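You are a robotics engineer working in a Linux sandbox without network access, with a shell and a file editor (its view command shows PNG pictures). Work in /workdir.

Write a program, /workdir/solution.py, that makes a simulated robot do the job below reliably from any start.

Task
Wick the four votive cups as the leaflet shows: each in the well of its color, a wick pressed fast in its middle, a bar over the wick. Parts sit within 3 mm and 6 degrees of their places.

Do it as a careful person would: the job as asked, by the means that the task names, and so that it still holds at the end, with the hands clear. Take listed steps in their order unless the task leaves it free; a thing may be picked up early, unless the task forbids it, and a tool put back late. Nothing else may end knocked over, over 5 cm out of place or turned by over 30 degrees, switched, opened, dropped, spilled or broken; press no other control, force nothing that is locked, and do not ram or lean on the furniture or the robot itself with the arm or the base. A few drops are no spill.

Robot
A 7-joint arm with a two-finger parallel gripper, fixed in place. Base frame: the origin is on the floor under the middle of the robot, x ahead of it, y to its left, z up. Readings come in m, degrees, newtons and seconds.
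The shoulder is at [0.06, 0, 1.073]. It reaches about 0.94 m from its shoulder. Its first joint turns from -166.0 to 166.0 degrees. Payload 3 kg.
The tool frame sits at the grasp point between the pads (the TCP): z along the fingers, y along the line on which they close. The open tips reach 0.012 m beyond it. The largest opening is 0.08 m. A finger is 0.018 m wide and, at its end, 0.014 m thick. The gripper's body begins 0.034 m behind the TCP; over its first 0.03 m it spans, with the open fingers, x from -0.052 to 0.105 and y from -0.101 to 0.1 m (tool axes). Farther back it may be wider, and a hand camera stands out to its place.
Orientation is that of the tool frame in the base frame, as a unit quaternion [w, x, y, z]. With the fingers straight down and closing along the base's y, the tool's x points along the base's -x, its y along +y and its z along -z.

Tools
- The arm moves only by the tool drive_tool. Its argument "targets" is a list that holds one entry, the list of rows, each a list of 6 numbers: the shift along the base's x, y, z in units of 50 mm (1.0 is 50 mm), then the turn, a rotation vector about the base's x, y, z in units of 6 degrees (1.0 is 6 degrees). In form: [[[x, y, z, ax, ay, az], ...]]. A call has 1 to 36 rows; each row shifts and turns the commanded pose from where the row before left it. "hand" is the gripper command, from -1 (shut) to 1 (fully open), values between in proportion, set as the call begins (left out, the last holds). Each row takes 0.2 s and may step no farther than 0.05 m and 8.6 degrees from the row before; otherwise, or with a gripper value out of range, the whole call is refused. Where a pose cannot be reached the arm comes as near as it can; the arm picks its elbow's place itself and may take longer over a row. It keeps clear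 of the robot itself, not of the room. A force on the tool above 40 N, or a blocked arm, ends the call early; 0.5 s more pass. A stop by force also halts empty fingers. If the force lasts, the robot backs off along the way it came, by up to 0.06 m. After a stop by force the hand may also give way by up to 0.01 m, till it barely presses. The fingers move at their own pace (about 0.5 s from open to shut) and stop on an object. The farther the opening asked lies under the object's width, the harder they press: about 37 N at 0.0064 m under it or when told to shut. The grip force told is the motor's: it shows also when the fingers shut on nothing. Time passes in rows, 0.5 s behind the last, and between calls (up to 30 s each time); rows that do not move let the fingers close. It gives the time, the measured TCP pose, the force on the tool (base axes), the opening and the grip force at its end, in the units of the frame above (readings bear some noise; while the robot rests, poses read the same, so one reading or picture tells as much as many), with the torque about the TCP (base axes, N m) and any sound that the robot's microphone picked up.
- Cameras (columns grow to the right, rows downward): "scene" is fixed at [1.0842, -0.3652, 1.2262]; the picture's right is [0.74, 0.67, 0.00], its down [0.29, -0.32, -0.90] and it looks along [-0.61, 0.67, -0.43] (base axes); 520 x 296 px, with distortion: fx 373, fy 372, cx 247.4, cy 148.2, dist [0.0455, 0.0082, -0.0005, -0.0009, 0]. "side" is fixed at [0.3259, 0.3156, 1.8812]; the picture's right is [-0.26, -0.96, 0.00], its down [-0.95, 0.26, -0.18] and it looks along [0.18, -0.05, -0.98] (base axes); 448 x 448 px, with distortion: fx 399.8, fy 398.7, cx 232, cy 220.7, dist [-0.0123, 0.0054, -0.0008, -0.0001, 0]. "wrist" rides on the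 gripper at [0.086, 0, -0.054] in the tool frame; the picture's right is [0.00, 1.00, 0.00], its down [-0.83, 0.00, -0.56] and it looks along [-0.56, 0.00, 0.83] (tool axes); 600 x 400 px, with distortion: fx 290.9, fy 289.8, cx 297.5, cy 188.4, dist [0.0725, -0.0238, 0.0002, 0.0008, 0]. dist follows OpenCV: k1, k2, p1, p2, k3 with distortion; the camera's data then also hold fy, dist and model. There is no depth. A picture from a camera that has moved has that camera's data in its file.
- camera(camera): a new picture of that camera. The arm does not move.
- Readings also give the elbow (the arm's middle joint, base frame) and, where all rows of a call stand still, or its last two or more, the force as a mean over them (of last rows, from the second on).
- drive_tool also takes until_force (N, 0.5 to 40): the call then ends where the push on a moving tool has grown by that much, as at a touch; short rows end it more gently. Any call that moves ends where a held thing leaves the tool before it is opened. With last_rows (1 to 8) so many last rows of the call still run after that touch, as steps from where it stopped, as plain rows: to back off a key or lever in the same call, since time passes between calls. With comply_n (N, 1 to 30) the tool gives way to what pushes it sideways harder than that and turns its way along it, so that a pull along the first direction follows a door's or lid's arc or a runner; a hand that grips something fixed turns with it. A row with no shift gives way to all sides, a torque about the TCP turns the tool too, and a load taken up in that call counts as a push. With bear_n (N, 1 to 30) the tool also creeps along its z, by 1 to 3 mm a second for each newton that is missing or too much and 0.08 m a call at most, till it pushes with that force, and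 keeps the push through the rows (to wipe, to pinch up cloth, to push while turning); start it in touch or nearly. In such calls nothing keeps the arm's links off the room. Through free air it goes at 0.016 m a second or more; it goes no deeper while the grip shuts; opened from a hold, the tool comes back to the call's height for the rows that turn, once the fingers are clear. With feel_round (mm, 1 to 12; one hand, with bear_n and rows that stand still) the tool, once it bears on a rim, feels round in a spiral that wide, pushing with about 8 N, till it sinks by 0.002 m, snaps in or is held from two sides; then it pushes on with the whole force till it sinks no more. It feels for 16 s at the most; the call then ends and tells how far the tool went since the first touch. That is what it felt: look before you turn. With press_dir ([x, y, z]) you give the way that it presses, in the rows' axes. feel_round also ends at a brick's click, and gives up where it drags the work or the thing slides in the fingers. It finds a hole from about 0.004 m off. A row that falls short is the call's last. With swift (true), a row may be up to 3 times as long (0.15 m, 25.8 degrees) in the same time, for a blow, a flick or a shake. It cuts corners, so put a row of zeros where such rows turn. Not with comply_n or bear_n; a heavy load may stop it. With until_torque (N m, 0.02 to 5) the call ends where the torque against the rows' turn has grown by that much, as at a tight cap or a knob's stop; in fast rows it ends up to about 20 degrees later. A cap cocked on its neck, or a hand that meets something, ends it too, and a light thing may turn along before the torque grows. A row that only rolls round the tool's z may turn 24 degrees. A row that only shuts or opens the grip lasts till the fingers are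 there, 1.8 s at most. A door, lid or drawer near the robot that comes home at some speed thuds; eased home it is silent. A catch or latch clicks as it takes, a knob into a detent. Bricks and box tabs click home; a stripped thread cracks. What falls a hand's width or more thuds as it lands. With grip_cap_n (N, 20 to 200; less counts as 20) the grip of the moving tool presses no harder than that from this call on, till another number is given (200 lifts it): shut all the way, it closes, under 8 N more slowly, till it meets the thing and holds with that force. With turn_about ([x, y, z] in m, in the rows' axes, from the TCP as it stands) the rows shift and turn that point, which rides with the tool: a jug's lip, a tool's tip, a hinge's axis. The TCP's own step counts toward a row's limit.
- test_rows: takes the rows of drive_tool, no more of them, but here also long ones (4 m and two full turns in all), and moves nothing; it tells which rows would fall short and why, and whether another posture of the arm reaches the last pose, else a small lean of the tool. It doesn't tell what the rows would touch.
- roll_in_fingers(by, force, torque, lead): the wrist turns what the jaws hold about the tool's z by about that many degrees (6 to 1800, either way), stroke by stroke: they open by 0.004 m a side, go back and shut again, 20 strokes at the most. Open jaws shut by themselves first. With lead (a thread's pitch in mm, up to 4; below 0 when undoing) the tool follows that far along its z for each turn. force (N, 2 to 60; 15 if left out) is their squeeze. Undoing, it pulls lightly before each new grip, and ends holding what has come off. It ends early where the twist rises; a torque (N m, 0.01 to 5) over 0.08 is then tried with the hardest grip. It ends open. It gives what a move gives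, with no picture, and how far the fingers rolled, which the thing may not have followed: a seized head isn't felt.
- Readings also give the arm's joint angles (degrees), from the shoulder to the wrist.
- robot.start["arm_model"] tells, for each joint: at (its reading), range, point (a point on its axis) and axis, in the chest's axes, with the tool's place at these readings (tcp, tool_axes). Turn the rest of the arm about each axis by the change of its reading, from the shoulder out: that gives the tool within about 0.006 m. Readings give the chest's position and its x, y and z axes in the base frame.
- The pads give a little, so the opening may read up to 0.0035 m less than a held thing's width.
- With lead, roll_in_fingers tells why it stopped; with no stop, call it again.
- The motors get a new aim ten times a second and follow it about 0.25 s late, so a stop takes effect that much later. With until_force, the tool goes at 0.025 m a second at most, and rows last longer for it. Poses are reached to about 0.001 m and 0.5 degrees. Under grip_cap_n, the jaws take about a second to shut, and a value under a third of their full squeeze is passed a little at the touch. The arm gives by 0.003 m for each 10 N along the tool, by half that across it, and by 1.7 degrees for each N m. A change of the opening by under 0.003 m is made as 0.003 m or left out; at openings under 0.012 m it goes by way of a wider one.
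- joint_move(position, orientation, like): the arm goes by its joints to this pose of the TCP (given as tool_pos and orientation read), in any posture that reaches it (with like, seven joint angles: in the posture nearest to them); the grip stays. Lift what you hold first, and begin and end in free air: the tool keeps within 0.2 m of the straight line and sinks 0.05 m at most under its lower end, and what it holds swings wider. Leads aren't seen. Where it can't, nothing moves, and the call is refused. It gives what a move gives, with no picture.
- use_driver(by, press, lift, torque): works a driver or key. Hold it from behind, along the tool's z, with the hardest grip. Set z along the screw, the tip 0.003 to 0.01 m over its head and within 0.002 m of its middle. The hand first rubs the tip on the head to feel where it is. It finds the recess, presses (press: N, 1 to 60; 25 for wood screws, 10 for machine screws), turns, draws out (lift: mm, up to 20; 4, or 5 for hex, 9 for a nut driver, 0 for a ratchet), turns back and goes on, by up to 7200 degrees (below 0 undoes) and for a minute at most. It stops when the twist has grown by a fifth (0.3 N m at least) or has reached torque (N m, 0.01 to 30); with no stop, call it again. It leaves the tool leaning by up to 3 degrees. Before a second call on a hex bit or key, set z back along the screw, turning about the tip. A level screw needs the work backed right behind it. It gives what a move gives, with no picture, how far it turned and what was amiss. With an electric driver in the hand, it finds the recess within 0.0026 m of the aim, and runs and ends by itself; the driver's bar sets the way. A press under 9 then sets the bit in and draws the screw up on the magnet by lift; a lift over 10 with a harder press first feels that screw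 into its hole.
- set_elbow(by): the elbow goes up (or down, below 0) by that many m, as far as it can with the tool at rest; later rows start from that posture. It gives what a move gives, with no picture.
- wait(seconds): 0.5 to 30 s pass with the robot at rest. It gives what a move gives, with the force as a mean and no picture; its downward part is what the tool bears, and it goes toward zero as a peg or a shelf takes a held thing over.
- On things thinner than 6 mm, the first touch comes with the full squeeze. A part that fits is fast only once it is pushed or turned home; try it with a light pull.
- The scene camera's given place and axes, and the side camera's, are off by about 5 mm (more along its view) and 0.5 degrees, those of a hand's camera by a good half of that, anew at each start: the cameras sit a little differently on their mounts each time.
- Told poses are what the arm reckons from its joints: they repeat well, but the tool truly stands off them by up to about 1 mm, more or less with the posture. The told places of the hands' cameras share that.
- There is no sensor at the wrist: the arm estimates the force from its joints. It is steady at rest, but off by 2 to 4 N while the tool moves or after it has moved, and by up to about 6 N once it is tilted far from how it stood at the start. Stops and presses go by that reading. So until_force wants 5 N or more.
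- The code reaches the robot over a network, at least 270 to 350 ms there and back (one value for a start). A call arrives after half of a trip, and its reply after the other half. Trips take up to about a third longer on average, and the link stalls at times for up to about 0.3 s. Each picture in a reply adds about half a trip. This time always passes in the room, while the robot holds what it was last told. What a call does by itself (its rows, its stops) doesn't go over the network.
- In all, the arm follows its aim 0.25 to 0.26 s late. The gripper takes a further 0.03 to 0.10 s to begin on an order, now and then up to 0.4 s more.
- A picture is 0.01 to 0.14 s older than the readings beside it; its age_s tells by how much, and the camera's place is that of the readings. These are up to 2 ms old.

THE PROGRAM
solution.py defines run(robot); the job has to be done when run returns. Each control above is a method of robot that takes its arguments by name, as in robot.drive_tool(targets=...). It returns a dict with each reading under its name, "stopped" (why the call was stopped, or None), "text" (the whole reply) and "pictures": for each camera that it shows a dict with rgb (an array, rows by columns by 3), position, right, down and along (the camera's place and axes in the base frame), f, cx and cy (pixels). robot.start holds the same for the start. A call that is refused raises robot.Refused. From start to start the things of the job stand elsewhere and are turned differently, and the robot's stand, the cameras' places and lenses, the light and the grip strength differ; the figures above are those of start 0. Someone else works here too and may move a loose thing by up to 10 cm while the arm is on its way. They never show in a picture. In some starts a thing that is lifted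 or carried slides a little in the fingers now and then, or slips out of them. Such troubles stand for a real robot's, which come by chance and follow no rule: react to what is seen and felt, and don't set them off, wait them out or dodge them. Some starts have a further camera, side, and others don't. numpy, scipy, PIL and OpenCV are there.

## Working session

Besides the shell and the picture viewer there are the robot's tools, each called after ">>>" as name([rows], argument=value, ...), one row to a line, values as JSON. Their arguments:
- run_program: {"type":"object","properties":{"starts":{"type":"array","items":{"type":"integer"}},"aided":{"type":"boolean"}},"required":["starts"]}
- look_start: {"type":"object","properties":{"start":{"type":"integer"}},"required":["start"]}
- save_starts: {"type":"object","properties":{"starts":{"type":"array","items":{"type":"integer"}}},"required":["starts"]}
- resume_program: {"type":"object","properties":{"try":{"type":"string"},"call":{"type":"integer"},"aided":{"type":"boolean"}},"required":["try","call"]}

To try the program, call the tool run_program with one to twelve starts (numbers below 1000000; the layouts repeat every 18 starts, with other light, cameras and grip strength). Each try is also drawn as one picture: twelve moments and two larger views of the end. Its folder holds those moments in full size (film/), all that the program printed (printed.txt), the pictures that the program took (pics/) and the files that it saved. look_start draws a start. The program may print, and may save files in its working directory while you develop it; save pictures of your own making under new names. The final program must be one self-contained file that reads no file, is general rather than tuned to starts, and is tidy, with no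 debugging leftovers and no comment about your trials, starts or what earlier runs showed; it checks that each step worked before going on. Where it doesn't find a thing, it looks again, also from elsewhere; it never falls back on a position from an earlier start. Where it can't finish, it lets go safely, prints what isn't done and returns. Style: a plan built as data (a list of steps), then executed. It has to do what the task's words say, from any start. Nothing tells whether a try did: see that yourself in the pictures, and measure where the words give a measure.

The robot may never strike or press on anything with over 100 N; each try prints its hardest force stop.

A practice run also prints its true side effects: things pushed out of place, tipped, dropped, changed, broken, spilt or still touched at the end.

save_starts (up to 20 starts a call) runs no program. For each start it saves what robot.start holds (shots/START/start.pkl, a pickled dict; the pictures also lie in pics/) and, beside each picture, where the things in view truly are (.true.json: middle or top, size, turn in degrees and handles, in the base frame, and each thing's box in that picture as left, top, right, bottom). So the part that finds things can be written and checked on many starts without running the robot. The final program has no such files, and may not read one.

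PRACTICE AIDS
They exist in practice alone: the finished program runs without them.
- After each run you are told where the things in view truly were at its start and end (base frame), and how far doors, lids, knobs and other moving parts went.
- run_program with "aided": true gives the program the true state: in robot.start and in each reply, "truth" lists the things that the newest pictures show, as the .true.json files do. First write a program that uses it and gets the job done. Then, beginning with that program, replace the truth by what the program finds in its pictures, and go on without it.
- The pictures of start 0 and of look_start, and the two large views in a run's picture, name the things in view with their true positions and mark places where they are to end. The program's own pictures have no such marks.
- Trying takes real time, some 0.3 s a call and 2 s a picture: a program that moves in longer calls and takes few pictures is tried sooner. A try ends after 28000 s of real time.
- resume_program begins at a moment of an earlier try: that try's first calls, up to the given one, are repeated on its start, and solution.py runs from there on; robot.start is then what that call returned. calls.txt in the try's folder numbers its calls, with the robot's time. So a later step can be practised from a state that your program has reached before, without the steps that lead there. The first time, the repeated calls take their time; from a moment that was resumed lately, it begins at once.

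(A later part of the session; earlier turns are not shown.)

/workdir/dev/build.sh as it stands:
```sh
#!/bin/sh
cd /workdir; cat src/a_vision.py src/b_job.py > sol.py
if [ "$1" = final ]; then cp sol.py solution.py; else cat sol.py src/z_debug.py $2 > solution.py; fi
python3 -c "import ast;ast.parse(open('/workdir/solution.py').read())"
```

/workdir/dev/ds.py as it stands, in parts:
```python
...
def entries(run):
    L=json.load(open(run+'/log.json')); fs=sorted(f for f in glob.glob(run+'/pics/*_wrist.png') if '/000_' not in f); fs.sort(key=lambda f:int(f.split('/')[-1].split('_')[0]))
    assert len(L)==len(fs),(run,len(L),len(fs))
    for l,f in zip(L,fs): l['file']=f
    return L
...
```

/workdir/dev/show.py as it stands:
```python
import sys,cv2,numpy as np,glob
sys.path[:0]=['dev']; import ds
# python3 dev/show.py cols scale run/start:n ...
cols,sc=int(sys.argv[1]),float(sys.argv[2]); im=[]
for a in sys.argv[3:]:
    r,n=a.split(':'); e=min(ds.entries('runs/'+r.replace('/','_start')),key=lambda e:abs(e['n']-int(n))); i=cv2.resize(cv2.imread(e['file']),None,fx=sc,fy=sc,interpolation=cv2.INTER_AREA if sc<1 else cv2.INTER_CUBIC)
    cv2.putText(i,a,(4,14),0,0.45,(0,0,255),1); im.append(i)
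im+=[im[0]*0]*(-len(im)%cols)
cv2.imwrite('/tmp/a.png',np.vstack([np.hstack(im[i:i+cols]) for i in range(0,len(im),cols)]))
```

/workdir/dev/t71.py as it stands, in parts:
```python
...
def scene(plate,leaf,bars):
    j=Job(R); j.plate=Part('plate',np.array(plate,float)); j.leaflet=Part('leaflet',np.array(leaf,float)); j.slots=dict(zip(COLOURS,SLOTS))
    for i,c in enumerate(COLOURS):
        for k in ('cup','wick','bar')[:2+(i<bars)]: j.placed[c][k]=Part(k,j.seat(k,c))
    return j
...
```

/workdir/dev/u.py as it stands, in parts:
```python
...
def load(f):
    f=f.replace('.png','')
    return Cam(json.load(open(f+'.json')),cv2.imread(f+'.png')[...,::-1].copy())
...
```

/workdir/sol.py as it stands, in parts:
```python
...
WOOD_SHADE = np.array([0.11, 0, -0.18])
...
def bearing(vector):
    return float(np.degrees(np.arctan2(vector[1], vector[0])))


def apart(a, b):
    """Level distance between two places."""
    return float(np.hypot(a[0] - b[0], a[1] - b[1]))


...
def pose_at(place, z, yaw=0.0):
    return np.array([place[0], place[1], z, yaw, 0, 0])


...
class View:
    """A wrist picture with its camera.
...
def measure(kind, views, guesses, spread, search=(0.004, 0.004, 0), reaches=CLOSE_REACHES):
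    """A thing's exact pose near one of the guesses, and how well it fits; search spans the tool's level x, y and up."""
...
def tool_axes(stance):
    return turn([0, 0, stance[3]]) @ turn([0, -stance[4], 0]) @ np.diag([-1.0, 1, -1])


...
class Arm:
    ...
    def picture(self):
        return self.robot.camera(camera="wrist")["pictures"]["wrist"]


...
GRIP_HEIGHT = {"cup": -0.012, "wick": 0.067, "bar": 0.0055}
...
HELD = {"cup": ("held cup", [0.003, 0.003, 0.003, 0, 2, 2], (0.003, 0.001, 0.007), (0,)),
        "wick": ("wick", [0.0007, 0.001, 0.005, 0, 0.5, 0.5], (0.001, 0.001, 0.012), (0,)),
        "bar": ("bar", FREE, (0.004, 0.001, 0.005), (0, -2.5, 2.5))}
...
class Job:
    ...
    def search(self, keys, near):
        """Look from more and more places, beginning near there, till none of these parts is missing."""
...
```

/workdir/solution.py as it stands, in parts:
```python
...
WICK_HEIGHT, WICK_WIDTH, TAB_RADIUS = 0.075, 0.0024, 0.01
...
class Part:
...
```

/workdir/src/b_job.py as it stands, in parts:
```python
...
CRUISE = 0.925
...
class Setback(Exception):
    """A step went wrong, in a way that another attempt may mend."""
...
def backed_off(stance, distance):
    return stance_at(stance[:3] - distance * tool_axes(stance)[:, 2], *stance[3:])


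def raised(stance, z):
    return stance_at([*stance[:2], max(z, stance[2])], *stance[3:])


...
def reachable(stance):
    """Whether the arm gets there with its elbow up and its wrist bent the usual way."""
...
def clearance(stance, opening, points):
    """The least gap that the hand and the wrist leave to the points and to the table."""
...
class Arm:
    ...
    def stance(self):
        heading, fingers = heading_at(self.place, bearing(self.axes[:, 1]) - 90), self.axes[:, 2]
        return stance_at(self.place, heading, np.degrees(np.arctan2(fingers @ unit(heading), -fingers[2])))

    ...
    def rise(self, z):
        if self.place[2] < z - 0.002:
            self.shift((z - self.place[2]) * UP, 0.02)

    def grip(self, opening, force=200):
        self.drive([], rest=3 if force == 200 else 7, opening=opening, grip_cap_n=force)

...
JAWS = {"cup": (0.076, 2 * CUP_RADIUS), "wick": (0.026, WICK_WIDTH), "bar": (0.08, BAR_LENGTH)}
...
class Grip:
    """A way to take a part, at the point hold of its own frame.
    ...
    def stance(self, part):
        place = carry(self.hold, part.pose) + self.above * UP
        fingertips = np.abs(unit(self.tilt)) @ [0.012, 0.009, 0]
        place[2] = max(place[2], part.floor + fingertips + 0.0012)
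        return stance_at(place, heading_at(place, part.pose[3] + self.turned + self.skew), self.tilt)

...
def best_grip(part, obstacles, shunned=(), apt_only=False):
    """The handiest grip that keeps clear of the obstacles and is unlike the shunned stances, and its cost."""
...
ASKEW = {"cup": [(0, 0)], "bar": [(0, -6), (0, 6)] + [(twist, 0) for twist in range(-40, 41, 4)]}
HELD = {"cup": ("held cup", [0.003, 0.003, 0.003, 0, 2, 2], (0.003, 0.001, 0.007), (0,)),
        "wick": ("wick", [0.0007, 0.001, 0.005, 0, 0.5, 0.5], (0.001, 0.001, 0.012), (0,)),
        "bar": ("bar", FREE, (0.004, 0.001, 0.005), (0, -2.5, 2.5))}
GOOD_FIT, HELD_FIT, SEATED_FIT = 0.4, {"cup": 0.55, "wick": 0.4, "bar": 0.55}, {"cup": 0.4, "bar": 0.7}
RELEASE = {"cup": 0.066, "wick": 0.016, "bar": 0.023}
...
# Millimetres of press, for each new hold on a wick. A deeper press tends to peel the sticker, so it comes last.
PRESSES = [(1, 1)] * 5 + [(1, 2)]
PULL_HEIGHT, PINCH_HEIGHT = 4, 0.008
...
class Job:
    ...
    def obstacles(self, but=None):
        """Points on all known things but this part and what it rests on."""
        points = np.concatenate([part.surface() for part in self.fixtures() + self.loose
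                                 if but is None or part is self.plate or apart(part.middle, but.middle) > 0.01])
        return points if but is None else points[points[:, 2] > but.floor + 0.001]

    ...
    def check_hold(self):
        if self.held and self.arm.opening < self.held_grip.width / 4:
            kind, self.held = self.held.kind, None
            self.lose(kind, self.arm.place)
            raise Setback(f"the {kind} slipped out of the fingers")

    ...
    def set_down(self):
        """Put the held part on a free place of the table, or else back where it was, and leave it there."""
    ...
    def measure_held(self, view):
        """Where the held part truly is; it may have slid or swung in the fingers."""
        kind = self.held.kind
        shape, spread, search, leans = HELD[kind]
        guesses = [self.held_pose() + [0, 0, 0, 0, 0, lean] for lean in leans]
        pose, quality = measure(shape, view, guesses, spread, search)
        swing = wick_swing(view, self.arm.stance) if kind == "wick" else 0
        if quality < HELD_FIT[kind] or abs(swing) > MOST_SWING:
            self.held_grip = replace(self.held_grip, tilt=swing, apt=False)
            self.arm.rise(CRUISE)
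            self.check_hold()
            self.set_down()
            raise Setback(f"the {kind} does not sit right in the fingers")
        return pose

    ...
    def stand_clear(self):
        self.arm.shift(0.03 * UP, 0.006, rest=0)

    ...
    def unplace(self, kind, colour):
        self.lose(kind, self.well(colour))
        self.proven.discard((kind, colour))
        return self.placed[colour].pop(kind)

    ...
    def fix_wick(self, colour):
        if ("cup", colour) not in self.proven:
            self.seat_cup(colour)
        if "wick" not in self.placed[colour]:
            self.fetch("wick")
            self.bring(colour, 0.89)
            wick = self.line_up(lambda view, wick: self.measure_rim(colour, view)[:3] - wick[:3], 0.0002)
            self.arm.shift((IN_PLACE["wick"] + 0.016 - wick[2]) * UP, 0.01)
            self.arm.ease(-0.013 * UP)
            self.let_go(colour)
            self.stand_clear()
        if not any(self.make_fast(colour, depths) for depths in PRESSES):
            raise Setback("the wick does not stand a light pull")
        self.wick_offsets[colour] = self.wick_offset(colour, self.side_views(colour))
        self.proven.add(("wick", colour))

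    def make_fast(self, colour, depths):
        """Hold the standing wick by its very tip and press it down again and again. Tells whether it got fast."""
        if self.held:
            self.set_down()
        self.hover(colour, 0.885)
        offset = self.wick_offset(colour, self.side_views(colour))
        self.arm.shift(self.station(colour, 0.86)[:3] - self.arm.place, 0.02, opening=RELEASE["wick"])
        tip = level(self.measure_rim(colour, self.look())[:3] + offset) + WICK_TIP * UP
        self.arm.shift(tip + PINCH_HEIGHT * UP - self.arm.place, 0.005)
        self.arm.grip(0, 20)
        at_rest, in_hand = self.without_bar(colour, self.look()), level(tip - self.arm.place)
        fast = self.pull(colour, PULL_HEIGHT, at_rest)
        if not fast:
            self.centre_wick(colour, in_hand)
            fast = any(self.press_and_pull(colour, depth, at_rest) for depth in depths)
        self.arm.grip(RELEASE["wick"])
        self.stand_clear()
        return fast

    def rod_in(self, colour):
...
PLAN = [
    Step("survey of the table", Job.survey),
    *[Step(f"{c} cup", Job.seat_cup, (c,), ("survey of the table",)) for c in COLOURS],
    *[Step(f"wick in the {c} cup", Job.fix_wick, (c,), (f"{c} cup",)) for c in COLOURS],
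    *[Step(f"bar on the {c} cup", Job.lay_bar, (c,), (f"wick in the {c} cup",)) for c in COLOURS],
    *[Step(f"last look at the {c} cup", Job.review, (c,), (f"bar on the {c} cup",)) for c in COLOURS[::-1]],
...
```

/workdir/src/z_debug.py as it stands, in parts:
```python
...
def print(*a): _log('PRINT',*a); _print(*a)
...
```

```bash
cd /workdir && awk '/> fix_wick red/{f=1} f{print}' runs/065_start359/out.txt | cut -c1-250 | head -26
```

```text
 564.7 #336 > fix_wick red
 564.7 #336   > approach <wick  [0.4435 0.7625 0.74   0.    ] l0 p0 s0.83 m0> <g 220+0 t-20+0 h(0, 0, 0.067) w0.0024>
 570.9 #338     m wick q0.93 d [-0.4  0.2 -0.   0.   0.   0. ] tool [-22.   -0.6 163. ] err [ 0.2  0.6 -0. ] tilt 0
 570.9 #338   < approach -> False
 570.9 #338   > approach <wick  [0.4442 0.7646 0.74   0.    ] l0 p0 s0.92 m0> <g 230+0 t-20+0 h(0, 0, 0.067) w0.0024>
 573.5 #340     m wick q0.92 d [-0.1  0.1  0.   0.   0.1  0.1] tool [-23.8  -0.6 162.9] err [0.1 0.7 0. ] tilt 0
 576.4 #342     m wick q0.87 d [ 0.3 -0.2  0.   0.   0.   0.1] tool [-23.    1.4  98. ] err [0.4 0.5 0. ] tilt 0
 581.4 #345     m wick q0.70 d [-0.9 -1.5 -0.   0.   0.1  0. ] tool [-24.1  -0.4  61.2] err [-0.6 -1.1 -0. ] tilt 0
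 581.4 #345   < approach -> True
 584.9 #347   = pick_up <wick  [0.4434 0.7629 0.74   0.    ] l0 p0 s0.92 m0> <g 230+0 t-20+0 h(0, 0, 0.067) w0.0024> -> True
 584.9 #347   > set_down
 584.9 #347     = free_spot -> ([  0.3162   0.5755   0.807  232.6822 -20.    ],<wick  [0.3162 0.5755 0.74   2.6822] l0 p0 s0.90 m0>)
 587.1 #348     STOP stopped in row 7: the held thing left the tool; the commanded pose is now the measured one ['stopped in row 7: the held thing left the tool; the commanded pose is now the measured one'] [0.4447, 0.7636, 0.915] [0.1, -0.7, -0.6] 0
 587.1 #348 PRINT wick in the red cup: the wick slipped out of the fingers
 589.9 #350 > fix_wick red
 589.9 #350   > search ((wick,None)) [0.4447 0.7636 0.915 ]
 597.5 #352     examine <wick  [  0.4304   0.7749   0.7498 258.    ] l97 p0 s0.61 m0>
 607.2 #358     recognise <wick  [  0.4332   0.772    0.7499 255.0622] l97 p0 s0.74 m0> mid [0.3972 0.7816 0.7454] truth ([0.397, 0.78, 0.745], 96) cpu 1.4
 607.2 #358 PRINT wick in the red cup: there is no wick that the hand can get at
 611.8 #359 > fix_wick red
 611.8 #359   examine <wick  [  0.4332   0.772    0.7499 255.0622] l97 p0 s0.90 m0?>
 619.9 #365   recognise <wick  [  0.4353   0.7716   0.7501 255.1769] l97 p0 s0.71 m0> mid [0.3993 0.7811 0.7455] truth ([0.397, 0.78, 0.745], 96) cpu 1.6
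 619.9 #365 PRINT wick in the red cup: there is no wick that the hand can get at
 624.7 #366 > fix_wick red
 624.7 #366   examine <wick  [  0.4353   0.7716   0.7501 255.1769] l97 p0 s0.90 m0?>
 632.8 #372   recognise <wick  [  0.4346   0.7705   0.7503 254.1871] l97 p0 s0.79 m0> mid [0.3988 0.7807 0.7459] truth ([0.397, 0.78, 0.745], 96) cpu 1.3
```

```bash
cd /workdir && grep PULL runs/065_start352/out.txt | sed 's/.*"seen": //' | cut -c1-150 | awk 'NR%4==1' | head -12; grep "wick_offset ->" runs/065_start352/out.txt | awk 'NR%3==1' | cut -c1-80|head -8
python3 - <<'E'
import json,glob,re,numpy as np
L=json.load(open('/workdir/runs/065_start354/log.json'))
for e in L:
    if 416<=e['n']<=424: print({k:(v if k!='truth' else [(t['name'][-4:],t['centre'],t['tilt']) for t in v or [] if np.hypot(t['centre'][0]-e['tool_pos'][0],t['centre'][1]-e['tool_pos'][1])<0.04]) for k,v in e.items() if k in('n','tool_pos','opening','force','truth','stopped','orientation')})
from collections import Counter
C=Counter()
for f in glob.glob('/workdir/runs/06[0-5]_*/out.txt'):
    for l in open(f):
        if ' PULL ' in l: d=json.loads(l.split('PULL ')[1]); C[d['tilt'],d['seen']]+=1
print(C)
E
grep -n "" runs/065_start354/calls.txt | sed -n 416,424p; python3 dev/show.py 2 1 065/354:373 065/354:381 065/352:184 065/352:137
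```

```text
false, "z": 0.752, "wz": 0.762, "tilt": 1, "hand": [-0.08, 0.14], "op": 0.0011, "F": [1.7, 0.4, -0.3, 1.7, -4.5], "quick": false}
false, "z": 0.752, "wz": 0.762, "tilt": 4, "hand": [0.15, -0.29], "op": 0.0011, "F": [-1.9, 1.0, 0.2, 1.4, -1.5], "quick": false}
false, "z": 0.752, "wz": 0.762, "tilt": 3, "hand": [-0.08, 0.14], "op": 0.0011, "F": [1.7, 0.7, 1.6, -3.9], "quick": false}
false, "z": 0.752, "wz": 0.763, "tilt": 3, "hand": [-0.11, 0.03], "op": 0.0011, "F": [0.6, 0.4, 0.0, 2.0, -5.5], "quick": false}
false, "z": 0.752, "wz": 0.762, "tilt": 5, "hand": [-0.11, 0.03], "op": 0.0011, "F": [0.3, -0.7, 0.8, 2.5, -4.3], "quick": false}
false, "z": 0.752, "wz": 0.761, "tilt": 4, "hand": [-0.19, 0.18], "op": 0.0011, "F": [0.0, 1.2, 1.1, 2.3, -5.1], "quick": false}
false, "z": 0.752, "wz": 0.763, "tilt": 4, "hand": [0.08, -0.14], "op": 0.0011, "F": [1.3, -0.7, 2.0, -6.0], "quick": false}
false, "z": 0.752, "wz": 0.762, "tilt": 5, "hand": [0.11, -0.03], "op": 0.0011, "F": [-1.5, -0.3, 0.5, 2.2, -3.5], "quick": false}
false, "z": 0.752, "wz": 0.762, "tilt": 5, "hand": [0.0, 0.0], "op": 0.0011, "F": [-0.8, 0.4, 0.8, 2.4, -2.7], "quick": false}
false, "z": 0.752, "wz": 0.762, "tilt": 10, "hand": [-0.11, 0.03], "op": 0.0011, "F": [0.0, 0.3, -1.0, 3.5, -4.2], "quick": false}
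false, "z": 0.752, "wz": 0.764, "tilt": 12, "hand": [0.19, -0.18], "op": 0.0011, "F": [1.6, 1.4, -2.3], "quick": false}
false, "z": 0.752, "wz": 0.764, "tilt": 14, "hand": [-0.19, 0.18], "op": 0.0011, "F": [-0.3, 2.1, -4.3], "quick": false}
 305.1 #174     < wick_offset -> [-0.0003  0.0008  0.    ]
 435.6 #272     < wick_offset -> [-0.0012  0.0011  0.    ]
 568.1 #373     < wick_offset -> [-0.001   0.0006  0.    ]
 694.1 #466     < wick_offset -> [-0.0003  0.0012  0.    ]
 827.8 #565     < wick_offset -> [-0.0009  0.0015  0.    ]
 949.9 #652     < wick_offset -> [-0.0003  0.0006  0.    ]
1083.6 #751     < wick_offset -> [-0.0002  0.0015  0.    ]
1211.2 #842     < wick_offset -> [-0.0008  0.0007  0.    ]
Counter({(0, False): 170, (0, True): 162, (1, False): 54, (1, True): 16, (4, False): 14, (3, False): 10, (5, False): 8, (12, False): 8, (13, False): 6, (2, False): 5, (7, False): 2, (11, False): 2, (14, False): 2, (10, False): 1})
416:416 671.9 s drive_tool
417:417 673.4 s drive_tool
418:418 677.3 s drive_tool
419:419 680.4 s drive_tool
420:420 682.8 s joint_move
421:421 688.3 s drive_tool
422:422 691.4 s drive_tool
423:423 693.8 s joint_move
424:424 699.4 s drive_tool
```

View /tmp/a.png

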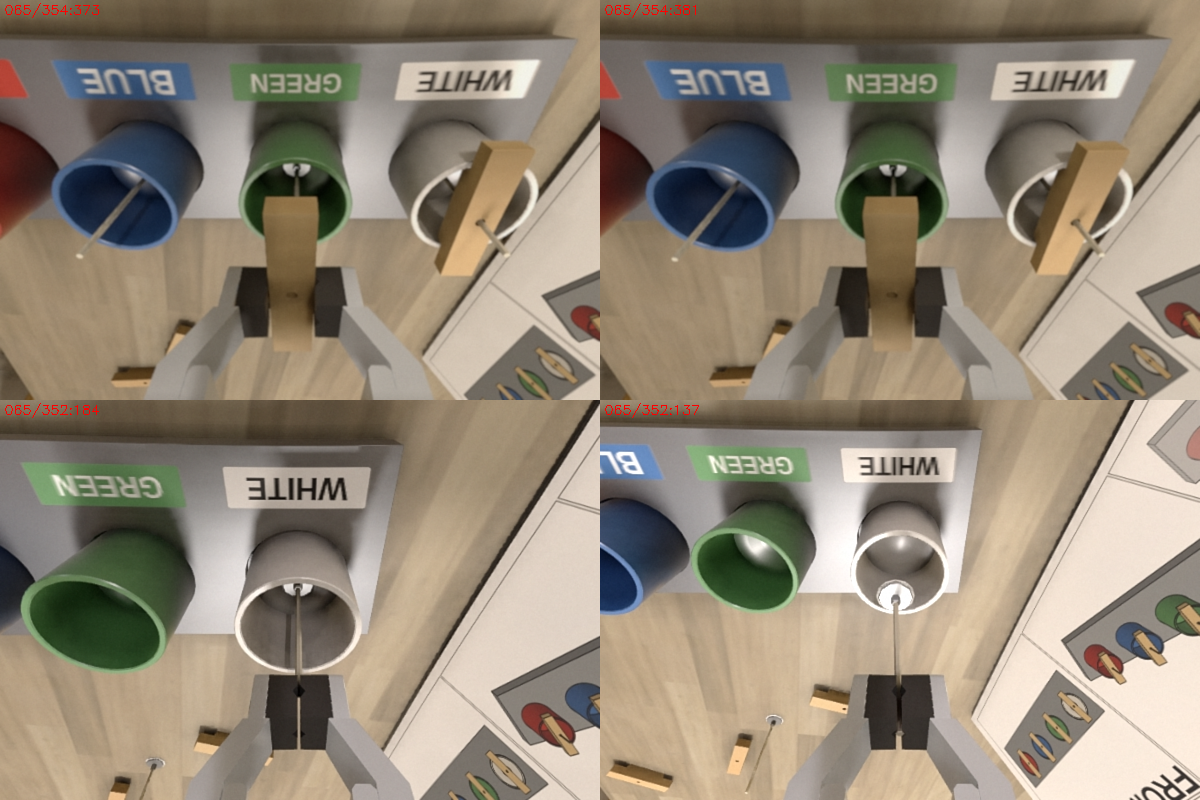

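```bash
cd /workdir && python3 - <<'E'
import json,numpy as np
L=json.load(open('/workdir/runs/065_start352/log.json')); print(L[60].keys())
def show(L,a,b,kinds,r=0.03):
  for e in L:
    if a<=e['n']<=b:
        p=np.array(e['tool_pos']); T=[t for t in e.get('truth') or [] if any(k in t['name'] for k in kinds) and np.hypot(t['centre'][0]-p[0],t['centre'][1]-p[1])<r]
        print(e['n'],np.round(p,4),e['opening'],[(t['name'][-4:],t['centre'],t['tilt'],t.get('yaw')) for t in T])
show(L,150,245,['wick'],0.05); print(); show(L,940,1010,['wick'],0.05)
L=json.load(open('/workdir/runs/065_start354/log.json')); show(L,400,520,['wick','bar'],0.03)
E
grep -n "STOP" runs/065_start354/out.txt | tail -4 | cut -c1-250; sed -n '/> lay_bar green/,$p' runs/065_start354/out.txt | grep -A12 "#4[6-9][0-9] > lay_bar\|#5[0-9][0-9] > lay_bar" | tail -32 | cut -c1-200
```

```text
dict_keys(['tag', 'n', 'truth', 'time_s', 'tool_pos', 'orientation', 'opening', 'joint angles'])
152 [0.498  0.1932 0.8061] 0.0256 [('wick', [0.499, 0.194, 0.777], 0, 19.0)]
157 [0.4586 0.5209 0.89  ] 0.0018 [('wick', [0.459, 0.519, 0.858], 2, -34.0)]
158 [0.4586 0.5209 0.89  ] 0.0018 [('wick', [0.459, 0.519, 0.858], 2, -34.0)]
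160 [0.4595 0.5235 0.8902] 0.0018 [('wick', [0.46, 0.522, 0.858], 2, -34.0)]
162 [0.4607 0.5233 0.8902] 0.0018 [('wick', [0.461, 0.522, 0.858], 2, -34.0)]
164 [0.4602 0.5215 0.8901] 0.0018 [('wick', [0.461, 0.52, 0.858], 2, -34.0)]
170 [0.4586 0.5208 0.8852] 0.0158 [('wick', [0.46, 0.521, 0.796], 2, -33.0)]
172 [0.4366 0.4871 0.8719] 0.0158 [('wick', [0.46, 0.521, 0.796], 2, -33.0)]
174 [0.4814 0.554  0.8716] 0.0158 [('wick', [0.46, 0.521, 0.796], 2, -33.0)]
176 [0.4576 0.5214 0.8603] 0.0158 [('wick', [0.46, 0.521, 0.796], 2, -33.0)]
179 [0.4602 0.5217 0.8411] 0.0011 [('wick', [0.46, 0.521, 0.796], 1, -33.0)]
181 [0.4601 0.5215 0.8444] 0.0011 [('wick', [0.461, 0.521, 0.799], 1, -33.0)]
182 [0.4601 0.5215 0.8444] 0.0011 [('wick', [0.461, 0.521, 0.799], 1, -33.0)]
184 [0.4601 0.5215 0.8444] 0.0011 [('wick', [0.461, 0.521, 0.799], 1, -33.0)]
186 [0.4601 0.5215 0.8444] 0.0011 [('wick', [0.461, 0.521, 0.799], 1, -33.0)]
188 [0.4599 0.521  0.8456] 0.0011 [('wick', [0.46, 0.52, 0.8], 1, -33.0)]
190 [0.4608 0.5205 0.8457] 0.0011 [('wick', [0.461, 0.52, 0.8], 1, -33.0)]
192 [0.4608 0.5205 0.8457] 0.0011 [('wick', [0.461, 0.52, 0.8], 1, -33.0)]
198 [0.4604 0.5205 0.8455] 0.0011 [('wick', [0.461, 0.52, 0.8], 1, -33.0)]
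203 [0.4608 0.5206 0.8465] 0.0011 [('wick', [0.462, 0.52, 0.801], 1, -33.0)]
207 [0.4584 0.5211 0.8855] 0.0158 [('wick', [0.461, 0.521, 0.796], 2, -33.0)]
209 [0.436  0.4876 0.8722] 0.0158 [('wick', [0.461, 0.521, 0.796], 2, -33.0)]
211 [0.4815 0.5541 0.8715] 0.0158 [('wick', [0.461, 0.521, 0.796], 2, -33.0)]
213 [0.4583 0.5204 0.8602] 0.0158 [('wick', [0.461, 0.521, 0.796], 2, -33.0)]
216 [0.4593 0.5225 0.841 ] 0.0011 [('wick', [0.461, 0.521, 0.796], 2, -33.0)]
218 [0.4592 0.5222 0.8451] 0.0011 [('wick', [0.461, 0.521, 0.8], 2, -33.0)]
219 [0.4592 0.5222 0.8451] 0.0011 [('wick', [0.461, 0.521, 0.8], 2, -33.0)]
221 [0.4589 0.5216 0.8449] 0.0011 [('wick', [0.461, 0.52, 0.8], 2, -33.0)]
223 [0.4598 0.5213 0.845 ] 0.0011 [('wick', [0.462, 0.52, 0.8], 2, -33.0)]
228 [0.4598 0.5209 0.8461] 0.0011 [('wick', [0.462, 0.52, 0.801], 2, -33.0)]
234 [0.4598 0.5213 0.8461] 0.0011 [('wick', [0.462, 0.52, 0.8], 2, -33.0)]
238 [0.4596 0.5206 0.8843] 0.0158 [('wick', [0.461, 0.522, 0.796], 4, -34.0)]
240 [0.4362 0.4882 0.8727] 0.0158 [('wick', [0.461, 0.522, 0.796], 4, -34.0)]
242 [0.4815 0.5543 0.8714] 0.0158 [('wick', [0.461, 0.522, 0.796], 4, -34.0)]
244 [0.459  0.5212 0.8606] 0.0158 [('wick', [0.461, 0.522, 0.796], 4, -34.0)]

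941 [0.4591 0.5215 0.86  ] 0.0162 [('wick', [0.461, 0.519, 0.797], 13, -32.0)]
944 [0.4573 0.5208 0.8407] 0.0011 [('wick', [0.46, 0.519, 0.797], 13, -32.0)]
946 [0.4578 0.521  0.8443] 0.0011 [('wick', [0.46, 0.519, 0.8], 13, -32.0)]
947 [0.4578 0.521  0.8443] 0.0011 [('wick', [0.46, 0.519, 0.8], 13, -32.0)]
949 [0.4585 0.5196 0.844 ] 0.0011 [('wick', [0.461, 0.518, 0.8], 13, -32.0)]
951 [0.4574 0.5209 0.8441] 0.0011 [('wick', [0.46, 0.519, 0.8], 13, -32.0)]
953 [0.4586 0.5208 0.8444] 0.0011 [('wick', [0.461, 0.519, 0.8], 13, -32.0)]
959 [0.4584 0.5205 0.8445] 0.0011 [('wick', [0.461, 0.519, 0.801], 13, -32.0)]
964 [0.4587 0.5202 0.8456] 0.0011 [('wick', [0.461, 0.518, 0.802], 13, -32.0)]
968 [0.459  0.5206 0.8855] 0.0158 [('wick', [0.46, 0.519, 0.797], 13, -31.0)]
970 [0.4364 0.4882 0.871 ] 0.0158 [('wick', [0.46, 0.519, 0.797], 13, -31.0)]
972 [0.4811 0.554  0.8727] 0.0158 [('wick', [0.46, 0.519, 0.797], 13, -31.0)]
974 [0.4582 0.5209 0.8605] 0.0158 [('wick', [0.46, 0.519, 0.797], 13, -31.0)]
977 [0.4595 0.5206 0.8403] 0.0011 [('wick', [0.461, 0.52, 0.797], 13, -31.0)]
979 [0.4599 0.5206 0.844 ] 0.0011 [('wick', [0.461, 0.52, 0.8], 13, -32.0)]
980 [0.4599 0.5206 0.844 ] 0.0011 [('wick', [0.461, 0.52, 0.8], 13, -32.0)]
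982 [0.4587 0.5208 0.8438] 0.0011 [('wick', [0.46, 0.52, 0.8], 13, -32.0)]
984 [0.4585 0.52   0.844 ] 0.0011 [('wick', [0.46, 0.519, 0.8], 13, -33.0)]
986 [0.4596 0.5198 0.845 ] 0.0011 [('wick', [0.461, 0.519, 0.801], 13, -33.0)]
988 [0.4585 0.5197 0.845 ] 0.0011 [('wick', [0.46, 0.519, 0.801], 13, -33.0)]
994 [0.4584 0.52   0.8444] 0.0011 [('wick', [0.46, 0.519, 0.8], 13, -32.0)]
999 [0.4583 0.5199 0.8456] 0.0011 [('wick', [0.46, 0.519, 0.801], 13, -33.0)]
1003 [0.459  0.5217 0.885 ] 0.0158 [('wick', [0.46, 0.52, 0.797], 13, -32.0)]
1005 [0.4365 0.4872 0.8719] 0.0158 [('wick', [0.46, 0.52, 0.797], 13, -32.0)]
1007 [0.4798 0.5545 0.8718] 0.0158 [('wick', [0.46, 0.52, 0.797], 13, -32.0)]
1009 [0.4588 0.5209 0.8602] 0.0158 [('wick', [0.46, 0.52, 0.797], 13, -32.0)]
401 [0.0124 0.7013 0.8717] 0.0226 []
403 [0.019  0.6625 0.8705] 0.0226 [('wick', [0.019, 0.664, 0.795], 0, -50.0), (' bar', [0.035, 0.667, 0.825], 53, 10.0)]
405 [0.0264 0.6235 0.8719] 0.0226 [(' bar', [0.021, 0.653, 0.809], 6, 36.0)]
407 [0.0128 0.7014 0.8715] 0.0226 []
410 [0.0258 0.6569 0.9212] 0.0335 [('wick', [0.019, 0.664, 0.795], 0, -50.0), (' bar', [0.021, 0.653, 0.809], 6, 36.0)]
412 [0.0229 0.6535 0.8561] 0.0335 [('wick', [0.019, 0.664, 0.795], 0, -50.0), (' bar', [0.021, 0.653, 0.809], 6, 36.0)]
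415 [0.0212 0.6538 0.8219] 0.0335 [('wick', [0.019, 0.664, 0.795], 0, -50.0), (' bar', [0.021, 0.653, 0.809], 6, 36.0)]
450 [0.0357 0.5788 0.8848] 0.0174 [('wick', [0.039, 0.588, 0.863], 2, -49.0), (' bar', [0.037, 0.578, 0.874], 7, 10.0), ('wick', [0.042, 0.579, 0.797], 12, -150.0)]
452 [0.0366 0.5778 0.8578] 0.0174 [('wick', [0.04, 0.587, 0.836], 2, -49.0), (' bar', [0.037, 0.577, 0.847], 7, 10.0), ('wick', [0.043, 0.578, 0.797], 12, -151.0)]
499 [0.3528 0.6297 0.9002] 0.0344 []
501 [0.2956 0.6947 0.8993] 0.0344 []
503 [0.2689 0.6123 0.8998] 0.0344 []
505 [0.3778 0.6081 0.9513] 0.0344 []
507 [0.3451 0.546  0.8586] 0.0344 [(' bar', [0.345, 0.546, 0.747], 0, 102.0)]
509 [0.3448 0.5455 0.7956] 0.0344 [(' bar', [0.345, 0.546, 0.747], 0, 102.0)]
512 [0.3451 0.5449 0.7588] 0.0344 [(' bar', [0.345, 0.546, 0.747], 0, 102.0)]
517 [0.0522 0.4945 0.8853] 0.0155 [('wick', [0.053, 0.494, 0.796], 0, -61.0), (' bar', [0.053, 0.495, 0.873], 0, 11.0)]
519 [0.0526 0.4937 0.8572] 0.0155 [('wick', [0.053, 0.494, 0.796], 0, -61.0), (' bar', [0.054, 0.494, 0.846], 0, 11.0)]
390: 835.2 #463     STOP None ["out of reach, approached as far as the arm can: row 11 (row 11: the arm would meet the robot's body; short by 0.019 m and 4.0 degrees)"] [-0.2428, 0.5954, 0.9549] [-0.5, -0.9, 0.7] 0.0174 [116.0, 27.3, 1.0, 98.0, -0.6,
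421: 957.0 #495     STOP stopped in row 3: the force on the tool changed by as much as was asked; the commanded pose now lies on the row's line, as far along as the tool got [] [0.2734, 0.6577, 0.7956] [0.6, -1.6, 4.6] 0.0174 [71.1, 46.0, 1.0, 92.2, 
478:1081.0 #562 STOP None ['heard: crash, thud'] [0.4853, 0.1465, 1.0509] [-0.6, -0.6, 0.8] 0.0794 [40.4, -16.6, -20.6, 138.8, -6.6, 56.8, -85.2]
480:1108.8 #572 STOP None ['heard: thud'] [0.4856, 0.1478, 1.0502] [-0.1, -0.7, 0.9] 0.08 [40.2, -16.2, -20.3, 138.5, -6.7, 57.1, -84.9]
 976.6 #505     stock + <wick  [0.255  0.6681 0.74   0.    ] l0 p0 s0.67 m0?> -
 976.6 #505   > approach <bar  [  0.3449   0.5456   0.754  102.    ] l0 p0 s0.94 m0> <g 0+0 t0+0 h(0, 0, 0.0055) w0.016>
 983.6 #507     m bar q0.95 d [ 0.2 -0.1  0.   0.5  0.   0. ] tool [  0.5   0.3 104.9] err [ 0.1 -1.2  0. ] tilt 0
 986.6 #509     m bar q0.93 d [-0.2  0.1  0.  -0.1  0.   0. ] tool [-0.  -0.1 41.3] err [-0.1 -1.1  0. ] tilt 0
 992.2 #512     m bar q0.92 d [ 0.1  0.1  0.2 -0.2  0.   0. ] tool [-0.8 -0.2  4.7] err [-0.  -0.9  0.2] tilt 0
--
1023.2 #533 > lay_bar red
1023.2 #533   > check_seat bar red
1026.0 #535     m plate q0.94 d [ 0.   0.  -0.1  0.   0.   0. ] tool  err [-0.1 -0.6 -0.1] tilt 0
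1031.0 #539     m bar q0.92 d [ 0.3 -0.6  0.  -0.3 -0.  -0.1] tool [ 0. 40. 59.] err [-0.2 -0.5  0. ] tilt 0
1031.0 #539   < check_seat -> (,)
1031.0 #539   > wick_offset red (,)
1031.0 #539     m rim q0.88 d [ 0.1 -0.3 -0.1  0.  -0.1  0. ] tool [ 0.1 40.2 68.1] err [-0.4 -0.2 -0.1] tilt 0
1031.0 #539     m rim q0.89 d [ 0.3 -0.2  0.1  0.   0.1  0.1] tool [ -0.2 -40.6  67.7] err [-0.2 -0.1  0.1] tilt 0
1031.0 #539   < wick_offset -> [ 0.0003 -0.      0.    ]
1031.0 #539 > check_seat cup red
1033.8 #541   m plate q0.95 d [-0.  -0.   0.  -0.1  0.   0. ] tool  err [-0.1 -0.6 -0.1] tilt 0
1033.8 #541   m cup q0.80 d [ 0.4 -0.3  0.3  0.   0.3  0.2] tool [-0.6  0.4 81.3] err [-0.3 -0.2  0.3] tilt 0
1033.8 #541 < check_seat -> ()
1033.8 #541 > lay_bar white
1033.8 #541   > check_seat bar white
1037.6 #543     m plate q0.95 d [ 0.2 -0.3  0.1 -0.   0.   0. ] tool  err [ 0.1 -1.   0. ] tilt 0
1042.5 #547     m bar q0.95 d [ 0.7 -0.9  0.2 -0.2  0.2  0.1] tool [ 0.  39.3 58.6] err [-0.1 -0.9  0.2] tilt 0
1042.5 #547   < check_seat -> (,)
1042.5 #547   > wick_offset white (,)
1042.5 #547     m rim q0.95 d [-0.2 -0.5  0.1  0.  -0.  -0. ] tool [ 0.7 39.8 67.6] err [-0.9 -0.6  0.1] tilt 0
1042.5 #547     m rim q0.98 d [ 0.3 -0.4 -0.   0.   0.  -0. ] tool [ -0.8 -39.7  68.2] err [-0.4 -0.5 -0. ] tilt 0
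1042.5 #547   < wick_offset -> [ 0.0007 -0.0004  0.    ]
1042.5 #547 > check_seat cup white
1045.3 #549   m plate q0.96 d [ 0.1 -0.1  0.1 -0.   0.   0. ] tool  err [ 0.3 -1.1  0.1] tilt 0
1045.3 #549   m cup q0.77 d [ 0.  -0.4  0.1  0.  -0.1 -0. ] tool [-0.2 -0.1 81.2] err [-0.5 -0.6  0.1] tilt 0
1045.3 #549 < check_seat -> ()
```

```bash
cd /workdir && cat > dev/t72.py <<'E'
import sys,glob,json,re,numpy as np
sys.path[:0]=['.','dev']; import ds,sol
from sol import *
from multiprocessing import Pool
np.set_printoptions(precision=2,suppress=True,linewidth=160)
def one(d):
    txt=open(d+'/out.txt').read().split('JOB END')[0].splitlines(); ns=[]; f=False
    for l in txt:
        if '> line_up' in l: f=True
        elif '< line_up' in l or '> set_down' in l or 'PRINT' in l: f=False
        elif f and ' m bar q' in l: ns.append(int(re.search(r'#(\d+)',l)[1]))
    E={e['n']:e for e in ds.entries(d)}; mount=np.array(json.load(open(d+'/mount.json'))); out=[]
    first=[e for e in ds.entries(d)][1]; cast=View(ds.picture(first['file']),mount,first['opening'],np.zeros(3)).wood-WOOD_SHADE
    for n in ns if '354' in d else ns[::2]:
        if n not in E: continue
        e=E[n]; v=View(ds.picture(e['file']),mount,e['opening'],cast); p=np.array(e['tool_pos'])
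        g=pose_at(p,p[2]-GRIP_HEIGHT['bar'],bearing(v.tool_axes[:,1])-90); shape,spread,search,leans=HELD['bar']
        G=[g+[0,0,0,0,0,l] for l in leans]; r=[]
        for span in (search,(0,0,0)):
            q,s=measure(shape,v,G,spread,span); r+=[s,*((q[:3]-p)@v.tool_axes*1000)[[0,2]],q[5]]
        t=min((t for t in e['truth'] if 'bar' in t['name']),key=lambda t:apart(t['centre'],p))
        out.append((d[-3:],n,r+[t['tilt']]))
    return out
if __name__=='__main__':
    with Pool(2) as P: R=sum(P.map(one,sorted(glob.glob('runs/06[45]_*'))),[])
    for d,n,r in R:
        if d=='354' or abs(r[1]-r[5])>0.7 or min(r[0],r[4])<0.72: print(d,n,np.array(r))
    print(len(R))
E
time python3 dev/t72.py
python3 - <<'E'
import glob,re
from collections import Counter
C=Counter()
for f in glob.glob('/workdir/runs/06[045]_*/out.txt'):
    n=0
    for l in open(f):
        if '> fix_wick' in l: n=0
        if '< make_fast' in l:
            n+=1
            if 'True' in l: C[n]+=1
print(sorted(C.items()))
E
cat > dev/t73.py <<'E'
import sys; sys.path[:0]=['.','dev']
from t71 import *
import json,glob
print([t for f in glob.glob('shots/17/pics/*.true.json') for t in (lambda x:x if isinstance(x,list) else x.get('things',[]))(json.load(open(f))) if 'leaf' in t['name']][:1])
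print([t for e in json.load(open('runs/065_start359/log.json')) for t in e.get('truth') or [] if 'leaf' in t['name']][:1])
E
python3 dev/t73.py
```

```text
342 372 [ 0.96  0.59  7.02  0.32  0.6  -1.84  7.39  1.74  0.  ]
342 376 [ 0.97 -0.3   7.81  0.54  0.68 -0.51  5.4  -3.68  0.  ]
342 380 [ 0.97  0.42  7.12  0.34  0.59  0.31  4.75 -3.76  0.  ]
342 411 [ 0.96 -0.56  4.63 -0.01  0.65 -0.18  5.48  1.93  0.  ]
342 450 [ 0.92  1.31  4.72 -0.37  0.89  0.58  5.13 -0.01  1.  ]
343 522 [ 0.95  0.27  6.93 -0.34  0.57 -0.46  6.94  0.19  0.  ]
350 356 [ 0.95 -0.68  5.4  -0.2   0.65 -0.02  4.88  0.19  1.  ]
350 360 [ 0.93 -0.47  5.62 -0.16  0.57 -0.16  5.37  0.03  1.  ]
350 364 [ 0.91 -0.57  5.4  -0.14  0.65 -0.17  5.08  0.08  1.  ]
350 426 [ 0.97  0.62  5.33  0.03  0.66 -0.82  6.28 -1.31  1.  ]
351 588 [ 0.98  1.24  5.96  0.54  0.58  0.59  4.72 -2.61  0.  ]
343 373 [ 0.93 -0.49  4.33 -0.26  0.56 -0.11  6.04  2.91  0.  ]
354 339 [ 0.82 -0.92  5.41 -0.14  0.79 -0.75  5.27 -0.08  0.  ]
354 341 [ 0.78 -1.08  5.57 -0.3   0.78 -0.87  5.41 -0.23  0.  ]
354 343 [ 0.79 -0.65  5.77 -0.12  0.81 -0.51  5.66 -0.05  0.  ]
354 345 [ 0.83 -0.59  5.88  0.    0.82 -0.4   5.74  0.08  0.  ]
354 347 [ 0.76 -0.8   5.76 -0.21  0.77  0.1   5.31 -0.34  0.  ]
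354 349 [ 0.76 -0.53  5.66 -0.11  0.78  0.12  5.41 -0.45  0.  ]
354 373 [ 0.71 -1.01  5.13 -0.06  0.76  0.25  4.5  -0.15  0.  ]
354 375 [ 0.78 -0.06  4.75 -0.41  0.79  0.31  4.44 -0.07  0.  ]
354 377 [ 0.58  0.78  4.4  -2.    0.72  0.77  4.79  0.    0.  ]
354 379 [ 0.79 -0.46  4.92  2.36  0.79 -0.4   4.88  2.38  2.  ]
354 381 [ 0.71 -1.15  5.82  1.93  0.77  0.36  4.83 -0.67  1.  ]
354 383 [ 0.6   5.31  4.52 -1.84  0.7  -0.36  4.46 -0.36  1.  ]
354 385 [ 0.63  4.58  4.15 -1.79  0.77 -0.16  4.69  1.17  1.  ]
354 387 [ 0.75 -0.92  5.11  3.06  0.69  0.3   4.67  2.72  3.  ]
354 389 [ 0.6   6.06  6.37  3.27  0.75 -0.29  4.75  1.61  1.  ]
354 391 [ 0.59  6.    6.68  0.86  0.76 -0.5   5.01 -2.77  3.  ]
354 452 [ 0.53  4.9   0.16 -2.49  0.28 -0.36  5.48  3.14  7.  ]
354 519 [0.61 6.3  5.78 3.29 0.5  0.44 4.87 2.05 0.  ]
354 521 [ 0.73  0.52  3.93 -2.65  0.59 -0.38  6.68  2.14  3.  ]
354 523 [ 0.73 -1.02  5.23  0.59  0.87 -0.03  4.62 -0.57  1.  ]
355 378 [ 0.93  1.38  5.79  0.16  0.58  0.95  4.95 -2.1   1.  ]
355 404 [ 0.91  0.88  6.21  0.05  0.57  0.71  5.06 -2.14  1.  ]
355 408 [ 0.93  0.7   6.34  0.15  0.62 -0.12  6.52  0.6   1.  ]
356 439 [0.85 1.03 5.89 1.05 0.85 0.2  6.31 0.06 0.  ]
356 473 [0.85 1.17 5.93 0.9  0.84 0.19 6.57 0.17 1.  ]
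357 442 [0.82 2.49 4.01 1.15 0.77 0.88 5.37 0.26 1.  ]
358 344 [ 0.93 -0.52  4.32 -0.54  0.6   0.09  5.31  2.15  0.  ]
359 401 [ 0.88 -0.64  4.36 -0.36  0.65 -0.19  5.87  2.74  0.  ]
359 405 [ 0.86 -0.54  3.98 -0.25  0.62 -0.17  5.68  2.97  0.  ]
360 443 [ 0.97  2.05  6.02 -0.61  0.63 -1.82  6.84  1.07  1.  ]
360 447 [ 0.97  1.72  6.31 -0.83  0.54  0.98  5.03 -2.78  1.  ]
360 451 [ 0.97  1.48  6.19 -0.88  0.52  0.2   5.49 -3.    1.  ]
360 520 [0.88 0.81 5.26 0.09 0.95 0.09 5.55 0.24 0.  ]
360 561 [ 0.99  1.    6.64 -1.35  0.59 -0.98  6.97 -0.43  1.  ]
166
[(1, 120), (2, 12), (3, 5), (4, 3)]
[]
[{'name': 'leaflet', 'centre': [0.202, 0.954, 0.873], 'size': [0.42, 0.193, 0.265], 'yaw': 4.0, 'tilt': 0, 'foot_top_z': [0.74, 1.005]}]
real	0m11.676s
user	0m18.024s
sys	0m1.138s
```

```bash
cd /workdir && cp src/b_job.py dev/b_job_v15.py && python3 - <<'E'
p='/workdir/src/b_job.py'; s=open(p).read()
def rep(a,b):
    global s
    assert s.count(a)==1,(s.count(a),a); s=s.replace(a,b)
rep('''2, 2], (0.003, 0.001, 0.007), (0,)),''','''2, 2], [(0.003, 0.001, 0.007)], (0,)),''')
rep('''0.5, 0.5], (0.001, 0.001, 0.012), (0,)),''','''0.5, 0.5], [(0.001, 0.001, 0.012)], (0,)),''')
rep('''FREE, (0.004, 0.001, 0.005), (0, -2.5, 2.5))}''','''FREE, [(0.004, 0.001, 0.005), (0, 0, 0)], (0, -2.5, 2.5))}''')
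rep('''        shape, spread, search, leans = HELD[kind]
''','''        shape, spread, searches, leans = HELD[kind]
''')
rep('''        pose, quality = measure(shape, view, guesses, spread, search)
''','''        found = [measure(shape, view, guesses, spread, search) for search in searches]
        pose, quality = max(found, key=lambda pair: pair[1] - 0.15 * (apart(pair[0], self.arm.place) > 0.0035))
''')
rep('''PRESSES = [(1, 1)] * 5 + [(1, 2)]''','''PRESSES = [(1, 1)] * 4 + [(1, 2)]''')
rep('''        if not any(self.make_fast(colour, depths) for depths in PRESSES):
            raise Setback("the wick does not stand a light pull")
''','''        if not any(self.make_fast(colour, depths, last=hold == len(PRESSES)) for hold, depths in enumerate(PRESSES, 1)):
            raise Setback("the wick does not stand a light pull")
''')
rep('''    def make_fast(self, colour, depths):''','''    def make_fast(self, colour, depths, last):''')
rep('''        self.arm.grip(RELEASE["wick"])
        self.stand_clear()
        return fast
''','''        if last and not fast:
            self.take_out_wick(colour)
        else:
            self.arm.grip(RELEASE["wick"])
            self.stand_clear()
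        return fast

    def take_out_wick(self, colour):
        """Stand the pinched wick on the table, where it rights itself: one that leans in its cup does not get fast."""
        self.held = self.unplace("wick", colour)
        self.held.pose[3] = self.arm.stance[3]
        self.held_grip = Grip(0, 0, (0, 0, WICK_HEIGHT + PINCH_HEIGHT), *JAWS["wick"], 0)
        self.arm.rise(CRUISE + 0.02)
        self.check_hold()
        self.set_down()
''')
open(p,'w').write(s)
E
sh dev/build.sh final; awk 'length>120' solution.py | wc -l
cat > dev/t73.py <<'E'
import sys; sys.path[:0]=['.','dev']
from t71 import *
j=scene([0.188,0.715,0.76,-4.5,0,0],[0.207,0.883,0.74,4,0,0],0); del j.placed['red']['wick']
j.loose=[Part('bar',pose_at(p,0.754,y)) for p,y in(((0.325,0.501),-173),((0.467,0.583),122),((0.472,0.478),100),((0.533,0.548),87))]
p=Part('wick',np.array([0.4332,0.772,0.7499,255.06,97,0])); ob=j.obstacles(p); print(best_grip(p,ob))
out=[]
for turned,skew,along,tilt in itertools.product((90,270),range(-70,71,10),(.02,.03,.045,.058,.068),range(-54,55,6)):
    g=Grip(turned,tilt,(0,0,along),.026,.0024,0,skew=skew); s=g.stance(p)
    if not reachable(s): continue
    way=[backed_off(s,d) for d in (0,.03,.06,.1)]+[raised(s,s[2]+.03)]
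    near=ob[np.linalg.norm(ob-s[:3],axis=1)<0.42]
    if all(map(reachable,way)): out.append((round(min(clearance(w,.026,near) for w in way)*1000,1),turned,skew,along,tilt))
out.sort(key=lambda o:-o[0]); print(len(out),out[:14])
E
python3 dev/t73.py
cat > dev/reset.py <<'E'


# ---- practice check of the wick reset; acts only in aided runs
_plain, _fast, _tried = run, Job.make_fast, []
def _unpressed(self, colour, depths, last):
    first = not _tried; _tried.append(1)
    return _fast(self, colour, () if first else depths, first or last)
def run(robot):
    if robot.start.get("truth"):
        Job.make_fast = _unpressed
        PLAN[:] = [s for s in PLAN if s.name in ("survey of the table", "white cup", "wick in the white cup")]
    _plain(robot)
E
```

```text
0
(None, inf)
258 [(0.0, 90, 50, 0.058, 24), (0.0, 90, 50, 0.068, 24), (0.0, 90, 60, 0.02, 24), (0.0, 90, 60, 0.03, 24), (0.0, 90, 60, 0.045, 24), (0.0, 90, 60, 0.058, 24), (0.0, 90, 60, 0.068, 24), (0.0, 90, 70, 0.02, 24), (0.0, 90, 70, 0.03, 24), (0.0, 90, 70, 0.045, 24), (0.0, 90, 70, 0.058, 24), (0.0, 90, 70, 0.068, 24), (0.0, 270, -70, 0.045, 24), (0.0, 270, -70, 0.058, 24)]
```

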